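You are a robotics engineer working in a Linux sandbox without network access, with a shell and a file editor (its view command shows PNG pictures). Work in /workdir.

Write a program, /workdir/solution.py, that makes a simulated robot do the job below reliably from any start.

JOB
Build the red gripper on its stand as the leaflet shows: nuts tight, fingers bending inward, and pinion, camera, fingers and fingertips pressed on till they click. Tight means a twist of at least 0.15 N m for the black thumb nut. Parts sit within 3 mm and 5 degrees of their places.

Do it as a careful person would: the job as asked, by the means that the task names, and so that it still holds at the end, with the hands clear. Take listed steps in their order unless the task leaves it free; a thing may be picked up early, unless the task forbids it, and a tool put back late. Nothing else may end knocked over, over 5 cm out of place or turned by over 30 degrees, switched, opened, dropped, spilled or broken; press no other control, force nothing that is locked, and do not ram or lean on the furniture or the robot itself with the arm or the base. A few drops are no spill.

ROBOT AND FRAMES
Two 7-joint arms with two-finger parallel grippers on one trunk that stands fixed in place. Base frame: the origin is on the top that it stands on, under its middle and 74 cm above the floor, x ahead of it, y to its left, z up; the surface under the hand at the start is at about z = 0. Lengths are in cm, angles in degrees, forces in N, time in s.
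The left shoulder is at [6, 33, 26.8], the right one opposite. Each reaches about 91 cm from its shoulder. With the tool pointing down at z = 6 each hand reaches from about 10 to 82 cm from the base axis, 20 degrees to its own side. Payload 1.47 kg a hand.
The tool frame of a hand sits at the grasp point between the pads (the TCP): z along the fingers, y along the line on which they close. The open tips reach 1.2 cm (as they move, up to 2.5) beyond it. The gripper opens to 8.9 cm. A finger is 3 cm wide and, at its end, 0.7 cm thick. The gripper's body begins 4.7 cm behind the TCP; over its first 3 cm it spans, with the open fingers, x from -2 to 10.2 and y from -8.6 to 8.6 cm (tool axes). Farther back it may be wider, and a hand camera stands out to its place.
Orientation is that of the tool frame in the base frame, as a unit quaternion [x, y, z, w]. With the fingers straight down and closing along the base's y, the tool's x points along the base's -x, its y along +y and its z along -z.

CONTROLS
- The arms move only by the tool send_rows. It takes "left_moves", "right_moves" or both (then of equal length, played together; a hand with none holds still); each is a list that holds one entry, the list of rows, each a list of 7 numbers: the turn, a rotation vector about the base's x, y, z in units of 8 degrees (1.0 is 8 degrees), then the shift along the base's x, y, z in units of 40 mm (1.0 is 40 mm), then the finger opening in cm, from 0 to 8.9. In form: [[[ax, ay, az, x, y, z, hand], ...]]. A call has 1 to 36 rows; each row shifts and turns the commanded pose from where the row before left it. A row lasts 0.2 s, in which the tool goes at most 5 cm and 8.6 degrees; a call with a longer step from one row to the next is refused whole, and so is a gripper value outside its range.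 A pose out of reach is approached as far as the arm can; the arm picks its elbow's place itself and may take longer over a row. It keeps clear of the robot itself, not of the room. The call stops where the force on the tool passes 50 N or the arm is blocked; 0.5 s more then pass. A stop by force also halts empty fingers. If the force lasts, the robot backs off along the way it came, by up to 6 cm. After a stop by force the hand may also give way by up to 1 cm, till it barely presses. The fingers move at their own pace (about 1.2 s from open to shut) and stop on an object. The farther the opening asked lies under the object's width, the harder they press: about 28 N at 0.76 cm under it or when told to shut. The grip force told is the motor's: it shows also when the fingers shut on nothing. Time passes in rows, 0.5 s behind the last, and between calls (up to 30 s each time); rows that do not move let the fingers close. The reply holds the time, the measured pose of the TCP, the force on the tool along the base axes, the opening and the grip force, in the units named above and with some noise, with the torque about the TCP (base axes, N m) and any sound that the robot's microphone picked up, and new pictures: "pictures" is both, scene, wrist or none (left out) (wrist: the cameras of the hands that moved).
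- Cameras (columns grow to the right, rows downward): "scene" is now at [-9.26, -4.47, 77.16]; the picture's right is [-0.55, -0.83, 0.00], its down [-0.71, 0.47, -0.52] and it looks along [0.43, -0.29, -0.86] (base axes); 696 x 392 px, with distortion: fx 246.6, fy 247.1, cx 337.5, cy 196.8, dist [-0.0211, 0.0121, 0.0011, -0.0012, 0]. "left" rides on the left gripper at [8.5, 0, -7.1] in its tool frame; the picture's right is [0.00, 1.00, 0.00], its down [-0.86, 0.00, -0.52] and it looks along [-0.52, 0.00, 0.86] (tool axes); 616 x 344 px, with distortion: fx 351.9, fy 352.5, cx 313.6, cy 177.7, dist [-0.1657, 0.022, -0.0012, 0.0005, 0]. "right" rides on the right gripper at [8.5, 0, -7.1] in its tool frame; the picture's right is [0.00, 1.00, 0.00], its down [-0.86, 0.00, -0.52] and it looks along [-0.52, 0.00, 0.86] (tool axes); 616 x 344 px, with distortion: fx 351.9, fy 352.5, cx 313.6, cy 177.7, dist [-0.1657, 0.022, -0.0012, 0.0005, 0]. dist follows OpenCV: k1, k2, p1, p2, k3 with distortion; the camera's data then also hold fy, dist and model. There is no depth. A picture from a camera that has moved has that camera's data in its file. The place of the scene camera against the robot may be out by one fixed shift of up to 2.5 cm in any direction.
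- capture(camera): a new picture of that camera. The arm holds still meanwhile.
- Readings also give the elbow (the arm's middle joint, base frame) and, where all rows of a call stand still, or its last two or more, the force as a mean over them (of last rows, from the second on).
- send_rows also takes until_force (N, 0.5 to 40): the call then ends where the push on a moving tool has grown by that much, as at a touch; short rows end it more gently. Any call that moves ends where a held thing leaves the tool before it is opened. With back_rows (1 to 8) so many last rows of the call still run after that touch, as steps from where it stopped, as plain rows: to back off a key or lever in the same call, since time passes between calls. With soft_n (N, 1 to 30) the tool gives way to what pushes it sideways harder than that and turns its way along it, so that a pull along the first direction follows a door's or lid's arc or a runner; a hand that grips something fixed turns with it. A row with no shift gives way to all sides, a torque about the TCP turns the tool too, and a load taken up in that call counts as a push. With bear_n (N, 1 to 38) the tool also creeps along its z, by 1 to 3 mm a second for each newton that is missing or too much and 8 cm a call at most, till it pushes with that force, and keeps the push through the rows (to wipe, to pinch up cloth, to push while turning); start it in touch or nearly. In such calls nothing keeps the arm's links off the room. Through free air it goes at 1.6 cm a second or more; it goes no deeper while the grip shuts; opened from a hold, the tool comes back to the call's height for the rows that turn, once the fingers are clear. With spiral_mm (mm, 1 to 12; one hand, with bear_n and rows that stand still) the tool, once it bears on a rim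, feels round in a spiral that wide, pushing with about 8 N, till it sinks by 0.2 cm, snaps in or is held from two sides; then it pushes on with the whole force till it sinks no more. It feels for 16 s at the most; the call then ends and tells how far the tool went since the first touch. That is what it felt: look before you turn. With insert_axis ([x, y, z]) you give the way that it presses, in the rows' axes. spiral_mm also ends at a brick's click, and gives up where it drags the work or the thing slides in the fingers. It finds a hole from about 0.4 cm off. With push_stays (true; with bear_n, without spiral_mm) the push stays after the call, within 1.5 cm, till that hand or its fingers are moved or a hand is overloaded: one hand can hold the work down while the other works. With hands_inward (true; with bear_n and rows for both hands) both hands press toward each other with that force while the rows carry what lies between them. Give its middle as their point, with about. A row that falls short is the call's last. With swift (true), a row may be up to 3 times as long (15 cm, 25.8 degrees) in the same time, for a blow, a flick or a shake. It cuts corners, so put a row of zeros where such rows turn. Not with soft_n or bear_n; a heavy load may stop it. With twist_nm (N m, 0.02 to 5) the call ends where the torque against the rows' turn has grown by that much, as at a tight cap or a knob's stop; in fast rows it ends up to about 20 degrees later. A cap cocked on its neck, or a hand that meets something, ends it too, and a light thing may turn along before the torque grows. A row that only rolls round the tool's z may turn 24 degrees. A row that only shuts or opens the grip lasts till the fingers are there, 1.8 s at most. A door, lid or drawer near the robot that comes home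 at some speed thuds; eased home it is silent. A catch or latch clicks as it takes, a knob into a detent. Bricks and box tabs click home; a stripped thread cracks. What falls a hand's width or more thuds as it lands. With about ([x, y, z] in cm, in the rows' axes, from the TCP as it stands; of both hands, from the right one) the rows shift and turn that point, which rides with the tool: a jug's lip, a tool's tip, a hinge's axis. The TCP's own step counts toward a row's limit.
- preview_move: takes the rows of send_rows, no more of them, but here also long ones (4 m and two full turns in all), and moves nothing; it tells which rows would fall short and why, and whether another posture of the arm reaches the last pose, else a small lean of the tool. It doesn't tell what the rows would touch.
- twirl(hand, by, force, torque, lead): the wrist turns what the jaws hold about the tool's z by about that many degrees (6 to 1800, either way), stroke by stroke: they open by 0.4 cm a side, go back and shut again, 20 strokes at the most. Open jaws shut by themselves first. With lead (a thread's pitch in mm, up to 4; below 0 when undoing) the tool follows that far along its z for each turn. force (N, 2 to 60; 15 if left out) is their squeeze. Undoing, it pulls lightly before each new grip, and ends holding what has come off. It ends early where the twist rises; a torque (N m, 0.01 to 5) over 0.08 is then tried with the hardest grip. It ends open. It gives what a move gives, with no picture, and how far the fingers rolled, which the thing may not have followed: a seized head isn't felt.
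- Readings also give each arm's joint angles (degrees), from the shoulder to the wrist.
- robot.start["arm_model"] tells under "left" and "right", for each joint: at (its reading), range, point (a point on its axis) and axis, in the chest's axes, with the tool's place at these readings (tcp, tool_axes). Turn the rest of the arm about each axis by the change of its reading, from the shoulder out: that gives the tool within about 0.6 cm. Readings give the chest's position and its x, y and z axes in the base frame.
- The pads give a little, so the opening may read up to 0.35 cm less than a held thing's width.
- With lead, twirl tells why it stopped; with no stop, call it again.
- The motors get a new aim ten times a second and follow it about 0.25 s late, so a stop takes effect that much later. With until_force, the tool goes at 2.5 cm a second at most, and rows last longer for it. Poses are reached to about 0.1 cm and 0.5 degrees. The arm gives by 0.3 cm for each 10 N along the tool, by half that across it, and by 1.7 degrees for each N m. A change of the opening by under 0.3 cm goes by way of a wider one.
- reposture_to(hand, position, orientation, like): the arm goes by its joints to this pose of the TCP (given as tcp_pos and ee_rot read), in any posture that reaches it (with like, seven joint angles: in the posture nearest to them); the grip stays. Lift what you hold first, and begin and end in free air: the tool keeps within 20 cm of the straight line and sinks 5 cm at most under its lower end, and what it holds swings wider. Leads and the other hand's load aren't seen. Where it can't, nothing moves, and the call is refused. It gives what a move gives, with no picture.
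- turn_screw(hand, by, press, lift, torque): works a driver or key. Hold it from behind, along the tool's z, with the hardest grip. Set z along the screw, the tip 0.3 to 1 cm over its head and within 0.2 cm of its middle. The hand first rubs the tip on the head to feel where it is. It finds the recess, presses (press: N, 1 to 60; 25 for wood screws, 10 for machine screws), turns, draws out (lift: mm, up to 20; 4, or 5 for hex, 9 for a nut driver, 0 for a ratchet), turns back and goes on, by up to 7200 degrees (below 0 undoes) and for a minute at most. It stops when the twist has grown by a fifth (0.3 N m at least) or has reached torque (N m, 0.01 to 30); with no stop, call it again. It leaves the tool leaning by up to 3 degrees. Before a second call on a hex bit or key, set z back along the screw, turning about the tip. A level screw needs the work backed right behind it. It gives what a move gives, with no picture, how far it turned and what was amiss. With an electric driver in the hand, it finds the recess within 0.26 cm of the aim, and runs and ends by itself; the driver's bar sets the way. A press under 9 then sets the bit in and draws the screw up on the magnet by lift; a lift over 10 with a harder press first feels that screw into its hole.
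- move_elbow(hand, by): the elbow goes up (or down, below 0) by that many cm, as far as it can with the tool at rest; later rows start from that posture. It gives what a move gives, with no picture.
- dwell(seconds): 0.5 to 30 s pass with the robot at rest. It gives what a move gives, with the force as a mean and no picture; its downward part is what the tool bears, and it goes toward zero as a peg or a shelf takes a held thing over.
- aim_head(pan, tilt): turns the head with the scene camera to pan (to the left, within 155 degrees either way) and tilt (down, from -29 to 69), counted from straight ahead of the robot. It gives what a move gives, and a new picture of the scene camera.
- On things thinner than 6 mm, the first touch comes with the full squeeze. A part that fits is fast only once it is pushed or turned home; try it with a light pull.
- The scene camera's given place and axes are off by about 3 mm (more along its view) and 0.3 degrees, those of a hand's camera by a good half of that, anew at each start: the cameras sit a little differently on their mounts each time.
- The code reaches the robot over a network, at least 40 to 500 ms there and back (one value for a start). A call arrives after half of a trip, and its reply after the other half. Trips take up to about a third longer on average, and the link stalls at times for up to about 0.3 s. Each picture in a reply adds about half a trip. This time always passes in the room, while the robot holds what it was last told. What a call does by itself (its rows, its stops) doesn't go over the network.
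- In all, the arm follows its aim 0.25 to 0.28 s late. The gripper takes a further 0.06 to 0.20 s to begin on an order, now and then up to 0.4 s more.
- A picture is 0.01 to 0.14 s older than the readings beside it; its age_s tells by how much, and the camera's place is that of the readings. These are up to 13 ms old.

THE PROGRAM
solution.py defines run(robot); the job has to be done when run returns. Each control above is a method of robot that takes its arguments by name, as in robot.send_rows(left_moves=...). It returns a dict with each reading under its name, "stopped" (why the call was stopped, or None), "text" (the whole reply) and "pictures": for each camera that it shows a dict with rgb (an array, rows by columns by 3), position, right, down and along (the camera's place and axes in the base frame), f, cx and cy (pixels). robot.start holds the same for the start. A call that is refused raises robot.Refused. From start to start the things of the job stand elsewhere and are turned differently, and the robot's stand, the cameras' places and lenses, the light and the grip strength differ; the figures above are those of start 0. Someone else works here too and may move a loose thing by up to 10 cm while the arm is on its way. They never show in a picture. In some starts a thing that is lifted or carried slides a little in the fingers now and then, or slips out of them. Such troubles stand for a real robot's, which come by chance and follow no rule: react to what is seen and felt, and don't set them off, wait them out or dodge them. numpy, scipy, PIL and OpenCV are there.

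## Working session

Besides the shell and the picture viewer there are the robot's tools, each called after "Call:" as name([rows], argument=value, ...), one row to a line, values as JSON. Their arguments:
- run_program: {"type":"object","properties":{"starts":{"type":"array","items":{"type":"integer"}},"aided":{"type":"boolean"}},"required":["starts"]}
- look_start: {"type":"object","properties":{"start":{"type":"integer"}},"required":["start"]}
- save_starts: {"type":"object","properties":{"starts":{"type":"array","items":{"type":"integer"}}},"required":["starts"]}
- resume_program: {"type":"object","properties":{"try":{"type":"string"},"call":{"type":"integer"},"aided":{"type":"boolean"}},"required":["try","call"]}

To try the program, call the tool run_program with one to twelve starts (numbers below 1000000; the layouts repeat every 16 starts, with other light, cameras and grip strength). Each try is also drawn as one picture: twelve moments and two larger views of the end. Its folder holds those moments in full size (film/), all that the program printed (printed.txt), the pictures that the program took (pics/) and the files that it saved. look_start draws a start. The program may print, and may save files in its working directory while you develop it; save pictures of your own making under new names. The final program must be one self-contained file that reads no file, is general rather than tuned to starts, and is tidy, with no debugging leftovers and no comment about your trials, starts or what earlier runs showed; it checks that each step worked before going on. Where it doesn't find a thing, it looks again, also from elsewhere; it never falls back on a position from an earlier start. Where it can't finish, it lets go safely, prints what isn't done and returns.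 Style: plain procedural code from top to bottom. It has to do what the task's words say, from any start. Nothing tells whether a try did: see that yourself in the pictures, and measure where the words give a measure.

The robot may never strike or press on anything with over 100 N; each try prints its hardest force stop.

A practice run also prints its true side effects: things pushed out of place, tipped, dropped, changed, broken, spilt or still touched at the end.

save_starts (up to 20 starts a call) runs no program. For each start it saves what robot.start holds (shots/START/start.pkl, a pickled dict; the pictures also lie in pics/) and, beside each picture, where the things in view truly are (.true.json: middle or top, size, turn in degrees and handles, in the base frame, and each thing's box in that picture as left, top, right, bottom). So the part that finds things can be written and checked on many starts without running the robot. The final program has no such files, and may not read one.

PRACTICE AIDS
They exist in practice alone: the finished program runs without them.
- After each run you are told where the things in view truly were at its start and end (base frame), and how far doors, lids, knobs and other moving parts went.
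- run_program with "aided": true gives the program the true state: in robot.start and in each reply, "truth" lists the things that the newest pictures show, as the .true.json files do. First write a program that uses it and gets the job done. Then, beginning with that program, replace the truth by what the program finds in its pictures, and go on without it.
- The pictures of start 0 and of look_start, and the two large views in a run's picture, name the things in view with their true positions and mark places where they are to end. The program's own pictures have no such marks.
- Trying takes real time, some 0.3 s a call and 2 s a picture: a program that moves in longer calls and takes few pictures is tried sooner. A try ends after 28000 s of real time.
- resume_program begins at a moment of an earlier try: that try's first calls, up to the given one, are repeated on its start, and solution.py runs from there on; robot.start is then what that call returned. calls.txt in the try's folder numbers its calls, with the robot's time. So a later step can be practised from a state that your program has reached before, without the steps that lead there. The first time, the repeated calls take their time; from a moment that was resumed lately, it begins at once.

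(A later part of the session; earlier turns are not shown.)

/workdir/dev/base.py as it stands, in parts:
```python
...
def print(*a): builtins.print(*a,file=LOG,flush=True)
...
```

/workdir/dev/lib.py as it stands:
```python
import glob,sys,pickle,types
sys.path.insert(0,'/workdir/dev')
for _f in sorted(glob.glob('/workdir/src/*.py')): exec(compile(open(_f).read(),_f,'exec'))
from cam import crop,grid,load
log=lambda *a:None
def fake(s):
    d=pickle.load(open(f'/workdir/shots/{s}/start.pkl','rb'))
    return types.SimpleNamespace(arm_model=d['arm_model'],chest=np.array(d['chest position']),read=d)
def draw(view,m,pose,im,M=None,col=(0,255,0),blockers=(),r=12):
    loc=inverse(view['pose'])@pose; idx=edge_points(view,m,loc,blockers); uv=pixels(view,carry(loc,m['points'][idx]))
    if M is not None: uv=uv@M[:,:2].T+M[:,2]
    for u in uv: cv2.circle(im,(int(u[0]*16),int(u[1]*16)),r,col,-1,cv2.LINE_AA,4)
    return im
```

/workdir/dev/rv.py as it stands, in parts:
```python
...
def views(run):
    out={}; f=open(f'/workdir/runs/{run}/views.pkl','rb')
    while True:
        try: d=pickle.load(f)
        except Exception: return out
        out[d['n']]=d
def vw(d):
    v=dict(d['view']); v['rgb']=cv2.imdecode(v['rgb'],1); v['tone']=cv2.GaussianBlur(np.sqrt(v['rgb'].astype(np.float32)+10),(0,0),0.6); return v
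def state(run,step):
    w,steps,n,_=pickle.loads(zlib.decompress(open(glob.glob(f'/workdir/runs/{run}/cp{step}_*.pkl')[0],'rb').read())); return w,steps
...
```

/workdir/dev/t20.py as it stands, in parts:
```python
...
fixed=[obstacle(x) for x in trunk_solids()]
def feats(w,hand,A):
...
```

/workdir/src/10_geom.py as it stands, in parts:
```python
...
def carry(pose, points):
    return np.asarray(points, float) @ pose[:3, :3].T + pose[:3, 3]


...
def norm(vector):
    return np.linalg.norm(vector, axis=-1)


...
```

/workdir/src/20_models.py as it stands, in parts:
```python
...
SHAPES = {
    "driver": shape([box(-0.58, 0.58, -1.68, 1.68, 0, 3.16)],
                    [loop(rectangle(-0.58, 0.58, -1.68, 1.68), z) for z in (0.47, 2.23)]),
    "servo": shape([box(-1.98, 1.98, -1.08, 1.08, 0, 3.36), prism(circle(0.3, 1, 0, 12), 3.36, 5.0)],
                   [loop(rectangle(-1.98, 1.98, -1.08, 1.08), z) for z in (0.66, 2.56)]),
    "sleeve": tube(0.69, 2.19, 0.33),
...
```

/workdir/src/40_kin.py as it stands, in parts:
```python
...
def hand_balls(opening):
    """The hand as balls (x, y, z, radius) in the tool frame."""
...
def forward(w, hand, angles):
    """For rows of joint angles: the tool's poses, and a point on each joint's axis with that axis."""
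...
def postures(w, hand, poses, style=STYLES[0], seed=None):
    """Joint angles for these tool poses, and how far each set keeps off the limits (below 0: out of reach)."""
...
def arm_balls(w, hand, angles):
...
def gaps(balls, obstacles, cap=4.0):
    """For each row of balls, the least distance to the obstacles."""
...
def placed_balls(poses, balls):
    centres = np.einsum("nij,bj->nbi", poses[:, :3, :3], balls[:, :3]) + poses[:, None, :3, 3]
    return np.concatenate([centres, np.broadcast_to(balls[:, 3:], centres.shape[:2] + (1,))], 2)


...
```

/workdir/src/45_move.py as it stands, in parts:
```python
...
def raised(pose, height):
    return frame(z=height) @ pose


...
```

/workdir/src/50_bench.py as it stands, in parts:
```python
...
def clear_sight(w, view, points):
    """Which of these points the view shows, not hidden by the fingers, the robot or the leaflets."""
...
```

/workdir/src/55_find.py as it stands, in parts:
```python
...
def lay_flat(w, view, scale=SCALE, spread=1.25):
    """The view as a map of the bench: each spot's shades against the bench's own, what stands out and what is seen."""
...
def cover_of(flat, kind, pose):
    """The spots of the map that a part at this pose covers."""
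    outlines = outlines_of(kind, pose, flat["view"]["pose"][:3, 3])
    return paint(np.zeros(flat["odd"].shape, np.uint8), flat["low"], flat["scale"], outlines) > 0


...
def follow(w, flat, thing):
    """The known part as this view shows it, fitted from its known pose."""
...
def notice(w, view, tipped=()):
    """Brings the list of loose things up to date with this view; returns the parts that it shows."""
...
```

```bash
cd /workdir && cat > dev/t21.py <<'E'
__name__='x'
exec(open('/workdir/dev/t20.py').read())
rows=[];last=None
for r in R:
    key=(r['start'].round().tobytes(),r['like'].round().tobytes())
    if key==last: continue
    last=key
    a=r['like']
    if abs(a[4])>120:
        f=feats(r['w'],r['hand'],a[None]); T,pts,ax=forward(r['w'],r['hand'],a); T=T[0]; sh=pts[0,1]
        rad=lambda p:norm((p-sh)[:2])
        rows.append((rad(T[:3,3]),r['ok'],f"{r['s']} {r['hand'][0]} {r['ok']!s:5} tcp r{rad(T[:3,3]):.1f} z{T[2,3]:.0f} fl r{rad(carry(T,[0,0,-12])):.1f} cam r{rad(carry(T,[9.4,0,-8.3])):.1f} col {f['hand_col'][0]:.1f} up {f['hand_up'][0]:.1f} {a.round().astype(int)} diff {np.abs(r['end']-a).max() if r['ok'] else 0:.0f} from5 {r['start'][4]:.0f}"))
for x in sorted(rows)[:70]: print(x[2])
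print(len(rows))
E
python3 dev/t21.py
```

```text
1 r False tcp r13.6 z13 fl r13.6 cam r21.7 col 8.7 up 8.9 [  39  -41   35  163 -153  -55   95] diff 0 from5 -161
13 l False tcp r13.7 z15 fl r13.7 cam r17.1 col 7.1 up 8.2 [-112  -44   35  161 -153  -60   46] diff 0 from5 -76
1 r False tcp r13.8 z14 fl r13.8 cam r21.7 col 9.0 up 9.1 [ -71  -42   35  162 -153  -58   91] diff 0 from5 -164
1 r False tcp r13.9 z15 fl r13.9 cam r13.5 col 7.9 up 8.4 [  35  -43   35  161 -153  -59   21] diff 0 from5 -151
12 r True  tcp r14.2 z14 fl r14.2 cam r23.3 col 8.3 up 8.4 [ -12  -41  -35  161  154  -57 -154] diff 3 from5 74
2 r True  tcp r14.2 z14 fl r14.2 cam r20.8 col 8.9 up 9.1 [-52 -40 -35 161 154 -56 -78] diff 3 from5 75
1 r False tcp r14.3 z14 fl r14.3 cam r17.6 col 7.6 up 8.7 [   3  -40   35  161 -154  -56   50] diff 0 from5 -76
6 l False tcp r14.4 z15 fl r14.4 cam r21.2 col 9.2 up 9.3 [ -65  -41   35  160 -154  -58   81] diff 0 from5 -112
1 r False tcp r14.5 z15 fl r14.5 cam r18.5 col 7.9 up 8.9 [-100  -40   35  160 -154  -57   56] diff 0 from5 -73
1 l False tcp r14.5 z14 fl r17.1 cam r10.0 col 7.8 up 8.2 [   1  -15   35  152 -164  -56    7] diff 0 from5 -82
1 l False tcp r14.5 z14 fl r14.5 cam r22.1 col 9.6 up 9.7 [-134  -38   35  161 -154  -55   91] diff 0 from5 -78
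2 r True  tcp r14.6 z14 fl r14.6 cam r23.2 col 9.2 up 9.3 [ -24  -39  -35  160  154  -56 -169] diff 4 from5 76
1 r False tcp r14.7 z15 fl r16.2 cam r13.5 col 9.4 up 10.8 [ -68  -23   35  155 -156  -60   17] diff 0 from5 -159
1 r False tcp r14.8 z15 fl r15.8 cam r14.9 col 8.9 up 10.3 [ -24  -26   35  157 -152  -60   21] diff 0 from5 -164
6 l False tcp r14.9 z15 fl r14.9 cam r19.6 col 8.6 up 9.5 [ -94  -38   35  159 -155  -56   64] diff 0 from5 -78
12 r True  tcp r15.4 z15 fl r15.4 cam r18.6 col 8.8 up 9.8 [103 -37 -35 158 156 -56 133] diff 5 from5 78
6 l False tcp r15.4 z14 fl r15.4 cam r24.8 col 9.3 up 9.4 [-104  -35   35  159 -156  -54  134] diff 0 from5 -78
1 r True  tcp r15.6 z15 fl r20.8 cam r15.2 col 12.2 up 12.6 [ -79   15   35  141 -165  -67   22] diff 4 from5 -150
6 l True  tcp r15.7 z14 fl r15.7 cam r24.8 col 9.7 up 9.9 [-116  -34   35  158 -156  -53  125] diff 0 from5 -79
13 l False tcp r15.7 z14 fl r15.7 cam r22.7 col 10.6 up 10.7 [  -3  -34   35  158 -156  -53 -165] diff 0 from5 -78
12 r False tcp r15.7 z14 fl r15.7 cam r24.8 col 9.8 up 9.9 [   5  -35   35  158 -156  -54  162] diff 0 from5 -78
9 l True  tcp r15.8 z14 fl r15.8 cam r11.8 col 9.6 up 10.6 [ -65  -33   35  158 -157  -52  -84] diff 3 from5 -162
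6 l False tcp r15.8 z14 fl r14.7 cam r14.7 col 9.0 up 9.0 [-130  -38   35  165 -141  -62 -139] diff 0 from5 -71
1 r False tcp r15.9 z14 fl r13.9 cam r21.5 col 8.5 up 8.5 [ -14  -52   35  165 -153  -50 -169] diff 0 from5 -77
1 r True  tcp r16.0 z14 fl r16.0 cam r20.6 col 9.7 up 10.6 [  39  -32   35  158 -157  -52 -140] diff 2 from5 -79
12 r True  tcp r16.0 z15 fl r14.7 cam r14.0 col 9.1 up 9.0 [ -6 -41 -35 164 140 -65 136] diff 1 from5 71
1 r False tcp r16.1 z16 fl r16.6 cam r20.5 col 10.0 up 11.0 [-119  -18   33  156 -148  -64   48] diff 0 from5 -164
1 r True  tcp r16.2 z14 fl r14.3 cam r12.0 col 8.6 up 8.6 [-112  -46   35  163 -160  -47   27] diff 1 from5 -164
1 r False tcp r16.3 z14 fl r19.2 cam r10.0 col 7.8 up 8.2 [  12   -9   35  147 -171  -56    3] diff 0 from5 -161
1 r True  tcp r16.4 z14 fl r16.4 cam r12.1 col 9.9 up 10.6 [ -19  -32   35  156 -158  -53  -81] diff 2 from5 -76
13 l True  tcp r16.6 z13 fl r16.6 cam r25.9 col 10.5 up 10.8 [-117  -29   35  157 -159  -49  138] diff 1 from5 -81
1 r True  tcp r16.7 z15 fl r16.7 cam r24.3 col 11.8 up 11.9 [  52  -32   35  156 -158  -53 -170] diff 2 from5 -163
1 r False tcp r16.7 z14 fl r14.5 cam r10.9 col 8.7 up 8.9 [ -27  -46   35  168 -135  -63 -122] diff 0 from5 -68
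1 r True  tcp r16.8 z13 fl r16.8 cam r13.7 col 10.8 up 11.4 [-102  -28   35  156 -159  -49   24] diff 1 from5 -81
13 l True  tcp r17.0 z14 fl r17.0 cam r24.3 col 12.1 up 12.1 [-121  -29   35  155 -159  -51 -162] diff 6 from5 -81
12 r True  tcp r17.2 z15 fl r14.4 cam r23.8 col 9.2 up 9.5 [156 -55 -35 169 132 -67 -74] diff 4 from5 100
1 r False tcp r17.2 z15 fl r17.2 cam r12.3 col 10.1 up 10.6 [-143  -30   35  154 -159  -53   12] diff 0 from5 -82
1 r True  tcp r17.4 z14 fl r17.4 cam r26.7 col 11.2 up 11.4 [  -5  -28   35  155 -160  -51  160] diff 7 from5 -160
1 l True  tcp r17.4 z14 fl r15.5 cam r12.8 col 9.7 up 9.7 [  28  -40   35  161 -164  -44   33] diff 3 from5 -81
9 l True  tcp r17.5 z15 fl r17.5 cam r21.2 col 11.0 up 12.0 [-118  -29   35  154 -160  -52 -130] diff 5 from5 -81
1 l False tcp r17.5 z14 fl r17.5 cam r12.5 col 10.3 up 11.2 [  11  -27   35  154 -160  -50   14] diff 0 from5 -82
1 r True  tcp r17.7 z15 fl r17.7 cam r19.0 col 11.1 up 12.1 [   5  -28   35  153 -160  -52   53] diff 1 from5 -77
9 l True  tcp r17.7 z13 fl r17.7 cam r20.3 col 11.0 up 12.1 [ -69  -26   35  154 -161  -49 -120] diff 3 from5 -158
1 r True  tcp r17.7 z14 fl r17.3 cam r18.6 col 11.0 up 11.7 [-106  -26   35  157 -146  -57 -138] diff 6 from5 -74
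1 r True  tcp r17.7 z13 fl r18.8 cam r23.2 col 11.8 up 13.5 [ -49  -15   35  152 -156  -54 -149] diff 0 from5 -158
12 r True  tcp r17.8 z14 fl r17.8 cam r18.8 col 11.3 up 12.3 [151 -26 -35 154 161 -50 -53] diff 1 from5 134
1 r True  tcp r17.9 z14 fl r17.9 cam r16.6 col 11.9 up 12.4 [  22  -27   35  153 -161  -51   38] diff 2 from5 -159
6 l True  tcp r18.0 z15 fl r18.0 cam r19.9 col 11.4 up 12.4 [  53  -27   35  153 -160  -52 -116] diff 0 from5 -162
2 r True  tcp r18.1 z15 fl r18.1 cam r19.7 col 11.5 up 12.5 [ 41 -27 -35 152 161 -52 114] diff 3 from5 162
1 r False tcp r18.1 z15 fl r16.6 cam r22.6 col 11.1 up 11.1 [-124  -34   35  161 -140  -59   53] diff 0 from5 -73
1 r False tcp r18.1 z14 fl r18.1 cam r9.2 col 7.0 up 8.2 [  26  -25   35  153 -161  -49  -15] diff 0 from5 -81
6 l True  tcp r18.3 z13 fl r18.3 cam r25.5 col 13.3 up 13.3 [-145  -23   35  153 -162  -47  106] diff 1 from5 -83
6 l True  tcp r18.3 z15 fl r18.3 cam r20.2 col 11.6 up 12.7 [  -4  -26   34  152 -162  -51 -114] diff 1 from5 -165
1 l True  tcp r18.4 z14 fl r18.4 cam r27.1 col 12.8 up 12.8 [-126  -26   35  152 -161  -51  127] diff 1 from5 -82
1 r True  tcp r18.4 z14 fl r23.7 cam r19.1 col 14.4 up 15.8 [  40   31   35  133 -164  -69   27] diff 2 from5 -161
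6 l True  tcp r18.5 z15 fl r18.5 cam r19.4 col 12.0 up 12.9 [  -6  -26   35  152 -161  -51 -108] diff 2 from5 -81
6 l True  tcp r18.5 z15 fl r18.5 cam r21.9 col 12.0 up 13.0 [  -5  -25   35  152 -162  -51 -124] diff 2 from5 -81
6 l True  tcp r18.6 z15 fl r18.6 cam r20.6 col 11.9 up 13.0 [ -62  -24   33  151 -163  -51 -113] diff 3 from5 -165
1 r True  tcp r18.6 z14 fl r23.1 cam r19.1 col 13.9 up 16.0 [  11   29   35  136 -161  -68   26] diff 0 from5 -151
13 l False tcp r18.7 z15 fl r18.7 cam r9.9 col 7.7 up 8.5 [-141  -25   35  151 -162  -51  -10] diff 0 from5 -83
1 l True  tcp r18.7 z14 fl r18.7 cam r11.1 col 8.9 up 9.9 [-149  -23   35  152 -162  -49  -51] diff 4 from5 -109
6 l True  tcp r18.7 z15 fl r18.7 cam r21.4 col 12.1 up 13.1 [ -64  -25   34  151 -162  -51 -119] diff 3 from5 -162
6 l True  tcp r18.8 z15 fl r18.8 cam r20.2 col 12.2 up 13.2 [  32  -24   35  151 -162  -50   59] diff 3 from5 -81
6 l True  tcp r18.9 z15 fl r18.9 cam r21.0 col 12.2 up 13.3 [-124  -24   35  151 -162  -51 -115] diff 5 from5 -164
1 r True  tcp r18.9 z15 fl r20.8 cam r18.9 col 12.7 up 14.9 [  -2   10   35  146 -152  -63   25] diff 2 from5 -161
1 r True  tcp r19.1 z14 fl r19.1 cam r14.6 col 12.4 up 13.0 [  68  -23   35  151 -163  -50   24] diff 3 from5 -135
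6 l False tcp r19.1 z14 fl r16.5 cam r11.2 col 9.0 up 11.0 [-131  -41   35  165 -134  -57 -106] diff 0 from5 -69
2 r True  tcp r19.1 z13 fl r19.1 cam r17.7 col 13.1 up 13.6 [ 19 -22 -35 151 163 -48  90] diff 3 from5 81
1 r True  tcp r19.2 z13 fl r19.2 cam r20.8 col 12.5 up 13.7 [ -59  -17   35  153 -151  -52   42] diff 2 from5 -156
6 l True  tcp r19.4 z14 fl r19.4 cam r19.6 col 12.9 up 13.8 [  -4  -22   35  151 -164  -49 -100] diff 1 from5 -82
83
```

```bash
cd /workdir && cat > dev/t22.py <<'E'
__name__='x'
exec(open('/workdir/dev/t20.py').read())
print(collections.Counter(re.sub(r'[-\d.]+','#',re.sub(r'row [\d, ]+\(','(',p['text']))[10:260] for p in P).most_common(12))
rows=[]
for p in P:
    w,hand=p['w'],p['hand']; m=re.search(r'short: row (\d+)',p['text']); k=int(m.group(1)) if m else 11
    poses=np.array([raised(p['pose'],-i) for i in range(0,11)]); A,sp=postures(w,hand,poses,seed=p['angles'])
    hb=placed_balls(poses,hand_balls(3.0)); ab=arm_balls(w,hand,A)[1]
    g=lambda b,o:gaps(b,o,9.0)
    post=g(hb,fixed[:7]); col=g(hb,fixed[7:]); ap=g(ab[:,1:],fixed[:7]); f=feats(w,hand,A)
    fing=g(hb[:,hand_balls(3.0)[:,3]<0.9],fixed)
    rows.append((k,post,col,ap,f['hand_up'],sp,p,fing,poses))
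for k,post,col,ap,up,sp,p,fing,poses in rows:
    if k<11: print(k,p['hand'][0],poses[k][:3,3],'post %.1f>%.1f col %.1f>%.1f fing %.1f>%.1f armpost %.1f up %.1f spare %.0f'%(post[k-1],post[k],col[k-1],col[k],fing[k-1],fing[k],ap[k],up[k],sp[k]),'body' if 'body' in p['text'] else p['text'][40:110]) if min(post[k],col[k])>0.5 else None
ok=np.array([[r[i][:r[0]].min() for i in (1,2,3,4,7)] for r in rows]); print(np.percentile(ok,[0,1,2,4,8],axis=0))
print('low',sum(r[0]<11 and min(r[1][r[0]],r[2][r[0]])<=0.5 for r in rows))
for lo in (-1,0,.5,1,1.5,2,2.5,3):
  for i,nm in ((1,'post'),(2,'col')):
    n=[(r[i][:r[0]].min()<lo+.5) for r in rows if r[i].min()<lo+.5 and r[i][0]>=lo+.5 and r[3-i].min()>3]; print(nm,lo+.5,sum(n),'/',len(n),end='; ')
  print()
print('J3<-40 accepted', sorted([tuple(r['end'].round().astype(int)[[1,3]]) for r in R if r['ok'] and r['end'][2]<-40])[:6],'J3>40',sorted([tuple(r['end'].round().astype(int)[[1,3]]) for r in R if r['ok'] and r['end'][2]>40])[:6])
E
python3 dev/t22.py | sed 's/np.int64//g' | cut -c1-900
```

```text
[('is in reach', 525), ("would fall short: (row #: the arm would meet the robot's body; short by # cm and # degrees; no clear posture reaches the last pose from here; it does with the tool turned by [#, #, #] degrees about the base axes)", 18), ("would fall short: (row #: the arm would meet the robot's body; short by # cm and # degrees; no clear posture reaches the last pose from here)", 16), ("would fall short: (row #: the arm would meet the robot's body; short by # cm and # degrees; another posture of the arm reaches the last pose)", 9), (' would fall short: (row #: joint #, # at its end (# is at the shoulder); short by # cm and # degrees; another posture of the arm reaches the last pose)', 9), (" would fall short: (row #: the arm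 would meet the robot's body; short by # cm and # degrees; no clear posture reaches the last pose from here)", 8), (" would fall short: (row #: the arm would 
4 l [ 0.5 48.9 10.4] post 9.0>9.0 col 5.2>5.2 fing 8.5>8.5 armpost 9.0 up 11.4 spare -2 body
3 l [ 0.9 48.2 11.6] post 9.0>9.0 col 6.2>6.2 fing 8.4>8.4 armpost 9.0 up 11.4 spare -1 body
9 l [16.7 19.   5.2] post 3.6>3.2 col 7.9>7.9 fing 8.3>8.2 armpost -1.4 up 18.1 spare 6 body
5 l [ 7.6 50.4  9.7] post 9.0>9.0 col 3.3>3.3 fing 9.0>9.0 armpost 4.7 up 11.4 spare -2 body
10 r [ 13.5 -18.2   4.8] post 9.0>9.0 col 6.6>6.6 fing 7.8>7.3 armpost 9.0 up 13.7 spare -8  10: joint 2, 4 at its end (1 is at the shoulder); short by 1.0 cm and
7 r [  5.  -48.7   6.6] post 9.0>9.0 col 6.0>6.0 fing 7.9>7.5 armpost -2.5 up 12.1 spare -6 0 (row 7: joint 2, 4 at its end (1 is at the shoulder); short by 0.7 c
9 r [ 21.3 -27.7   5.7] post 9.0>9.0 col 5.7>5.7 fing 7.2>6.9 armpost 9.0 up 12.3 spare -6 9: joint 2, 4 at its end (1 is at the shoulder); short by 0.8 cm and 0
9 r [ 22.3 -36.    4.4] post 9.0>9.0 col 5.2>5.2 fing 7.8>7.5 armpost 9.0 up 13.0 spare -6 row 9: joint 2, 4 at its end (1 is at the shoulder); short by 1.1 cm a
9 r [ 13.3 -15.    5.3] post 8.7>8.4 col 4.5>4.5 fing 9.0>9.0 armpost 9.0 up 15.4 spare -2 9: joint 4, 7 at its end (1 is at the shoulder); short by 0.7 cm and 0
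10 r [ 18.7 -22.4   5. ] post 9.0>9.0 col 6.8>6.8 fing 7.6>7.0 armpost 9.0 up 13.2 spare -8  10: joint 2, 4 at its end (1 is at the shoulder); short by 1.0 cm and
9 l [14.3 17.7  4.5] post 9.0>9.0 col 4.7>4.7 fing 7.8>7.5 armpost 6.3 up 12.1 spare -27 body
9 r [ 10.  -48.7   4.8] post 9.0>9.0 col 3.5>3.5 fing 7.7>7.5 armpost 9.0 up 10.9 spare -21 body
10 r [  3.3 -49.5   4.8] post 9.0>9.0 col 6.3>6.3 fing 8.0>8.0 armpost 9.0 up 13.9 spare -8  10: joint 2, 4 at its end (1 is at the shoulder); short by 0.8 cm and
6 l [19.4 40.8  7.1] post 9.0>9.0 col 4.3>4.3 fing 6.9>6.4 armpost 9.0 up 11.0 spare -5  9 (row 6: joint 2, 4 at its end (1 is at the shoulder); short by 0.5 
6 r [ 22.6 -23.6   7.4] post 9.0>9.0 col 3.1>3.1 fing 9.0>9.0 armpost 9.0 up 12.8 spare -2 body
5 l [11.3 50.6  9. ] post 9.0>9.0 col 2.9>2.9 fing 9.0>9.0 armpost 3.8 up 11.6 spare -1 body
8 l [24.9 31.6  5.6] post 9.0>9.0 col 4.2>4.2 fing 9.0>9.0 armpost 9.0 up 15.0 spare -3 ow 8: joint 4, 7 at its end (1 is at the shoulder); short by 1.1 cm an
9 l [ 6.6 48.9  5.8] post 9.0>9.0 col 5.0>5.0 fing 7.6>7.3 armpost 5.4 up 11.9 spare -9 : joint 2, 4 at its end (1 is at the shoulder); short by 1.1 cm and 0.
9 r [ 16.8 -21.1   6. ] post 9.0>9.0 col 5.0>5.0 fing 7.9>7.9 armpost 9.0 up 13.4 spare -8 9: joint 2, 4 at its end (1 is at the shoulder); short by 0.7 cm and 0
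8 r [  7.2 -48.5   6.9] post 9.0>9.0 col 3.0>3.0 fing 7.8>7.5 armpost 2.4 up 11.6 spare -8 0 (row 8: joint 2, 4 at its end (1 is at the shoulder); short by 0.7 c
9 r [ 19.7 -34.2   5.7] post 9.0>9.0 col 2.8>2.8 fing 5.6>5.5 armpost 9.0 up 11.3 spare -8 row 9: joint 2, 4 at its end (1 is at the shoulder); short by 1.1 cm a
6 l [19.8 38.7  7.9] post 9.0>9.0 col 3.8>3.8 fing 6.5>6.5 armpost 9.0 up 10.1 spare -6  9 (row 6: joint 2, 4 at its end (1 is at the shoulder); short by 0.6 
3 r [ 14.  -26.3  11.7] post 9.0>9.0 col 2.2>2.2 fing 2.2>2.2 armpost 9.0 up 10.0 spare 9 body
7 r [ 19.2 -29.2   6.5] post 9.0>9.0 col 2.7>2.7 fing 5.4>5.4 armpost 7.2 up 13.7 spare 7 body
6 l [-1.1 49.4  8.1] post 9.0>9.0 col 2.8>2.8 fing 9.0>9.0 armpost 9.0 up 12.1 spare -3 body
9 l [12.7 17.8  5. ] post 6.0>5.7 col 6.3>6.3 fing 7.5>7.5 armpost 9.0 up 13.0 spare -8 ow 9: joint 2, 4 at its end (1 is at the shoulder); short by 0.8 cm an
10 l [11.2 49.8  4.5] post 9.0>9.0 col 6.1>6.1 fing 8.6>8.5 armpost 9.0 up 14.2 spare -4 body
10 l [ 6.1 50.7  4.4] post 9.0>9.0 col 6.6>6.6 fing 9.0>8.8 armpost 9.0 up 14.1 spare -4 body
[[-2.7  2.2 -2.9  8.4 -1.4]
 [-2.1  2.8 -0.9  8.6 -1.3]
 [-1.9  3.1 -0.4  8.9 -1.2]
 [-1.6  3.8  0.9  9.3 -1. ]
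 [-1.2  4.3  2.4 10.2  0.5]]
low 45
post -0.5 78 / 84; col -0.5 0 / 0; 
post 0.5 108 / 108; col 0.5 0 / 0; 
post 1.0 105 / 105; col 1.0 0 / 0; 
post 1.5 94 / 94; col 1.5 0 / 1; 
post 2.0 79 / 79; col 2.0 0 / 1; 
post 2.5 77 / 77; col 2.5 0 / 0; 
post 3.0 71 / 72; col 3.0 1 / 1; 
post 3.5 72 / 73; col 3.5 1 / 1; 
J3<-40 accepted [((-100), (176)), ((-98), (176)), ((-96), (175)), ((-94), (173)), ((-93), (172)), ((-86), (176))] J3>40 [((-85), (172)), ((-82), (171)), ((-82), (173)), ((-78), (169)), ((-78), (169)), ((-74), (170))]
```

```bash
cd /workdir
grep -h -o "stopped in row[^|]*" runs/012_start*/texts.txt | sed -E 's/[0-9.]+/#/g; s/left|right/H/' | sort | uniq -c; grep -h -o "heard[^|]*" runs/01[12]_start*/texts.txt | sort | uniq -c
cat > dev/t23.py <<'E'
exec(open('/workdir/dev/rv.py').read())
w,steps=state('012_start2',3); V=views('012_start2')
for n in (114,121,124):
    v=vw(V[n]); flat=lay_flat(w,v)
    for t in w.things:
        if t['kind']=='sleeve' and not t.get('built') and norm(t['pose'][:3,3]-v['pose'][:3,3])<25:
            f=follow(w,flat,t); c=cover_of(flat,'sleeve',t['pose']); print(n,t['pose'][:2,3],'->',f['pose'][:2,3],round(f['support'],2),f['marks'],'clear',clear_sight(w,v,carry(t['pose'],SHAPES['sleeve']['corners'])).mean(),'odd',flat['odd'][c].mean(),flat['bare'][c].mean())
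    print(n,[(t['kind'],t['pose'][:2,3].round(1),round(t['score'],2)) for t in notice(w,v)])
    im=np.zeros(flat['odd'].shape+(3,),np.uint8); im[flat['bare']]=90; im[flat['odd']]=255; im[flat['painted']]=(0,200,200); cv2.imwrite(f'/workdir/v/f{n}.png',im)
cv2.imwrite('/workdir/v/a.png',np.hstack([cv2.resize(cv2.imread(f'/workdir/v/f{n}.png'),(450,450)) for n in (121,124)]))
E
python3 dev/t23.py
```

```text
      6 stopped in row # (H hand): it sank and bears again, or is held from two sides; the commanded pose is now the measured one
     18 stopped in row # (H hand): the force on the tool changed by as much as was asked; the commanded pose now lies on the row's line, as far along as the tool got
      1 stopped in row # (H hand): the held thing left the tool; the commanded pose is now the measured one
      1 heard: snap 
114 [24.407 22.032] -> [24.407 22.032] 0.0 -0.6 clear 0.0 odd 0.0 0.0
114 [19.372 11.108] -> [19.372 11.108] 0.0 -0.6 clear 0.0 odd nan nan
114 [15.134 24.357] -> [15.185 24.271] 0.64 0.0 clear 1.0 odd 0.4786885245901639 0.521311475409836
114 [('sleeve', array([15.2, 24.3]), np.float64(1.04)), ('slider', array([20.4, 36.2]), np.float64(1.27))]
121 [24.407 22.032] -> [24.635 21.985] 0.34 -0.6 clear 1.0 odd 0.5016949152542373 0.1423728813559322
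121 [19.372 11.108] -> [19.03  11.089] 0.07 -0.6 clear 1.0 odd 0.0 0.4624505928853755
121 [('slider', array([17.5,  2.4]), np.float64(1.29)), ('finger', array([20.3, 18.7]), np.float64(1.08)), ('sleeve', array([24.3, 21.8]), np.float64(1.04))]
124 [15.185 24.271] -> [15.247 24.228] 0.82 0.0 clear 1.0 odd 0.6402640264026402 0.35973597359735976
124 [24.316 21.78 ] -> [24.33  21.768] 0.79 -0.5162587 clear 1.0 odd 0.38645418326693226 0.3187250996015936
124 [('finger', array([20.3, 18.8]), np.float64(1.04)), ('sleeve', array([15.2, 24.2]), np.float64(1.24)), ('sleeve', array([15.7, 15.3]), np.float64(1.17))]/workdir/dev/t23.py:7: RuntimeWarning: Mean of empty slice.
  f=follow(w,flat,t); c=cover_of(flat,'sleeve',t['pose']); print(n,t['pose'][:2,3],'->',f['pose'][:2,3],round(f['support'],2),f['marks'],'clear',clear_sight(w,v,carry(t['pose'],SHAPES['sleeve']['corners'])).mean(),'odd',flat['odd'][c].mean(),flat['bare'][c].mean())
numpy/_core/_methods.py:144: RuntimeWarning: invalid value encountered in scalar divide
  ret = ret.dtype.type(ret / rcount)
```

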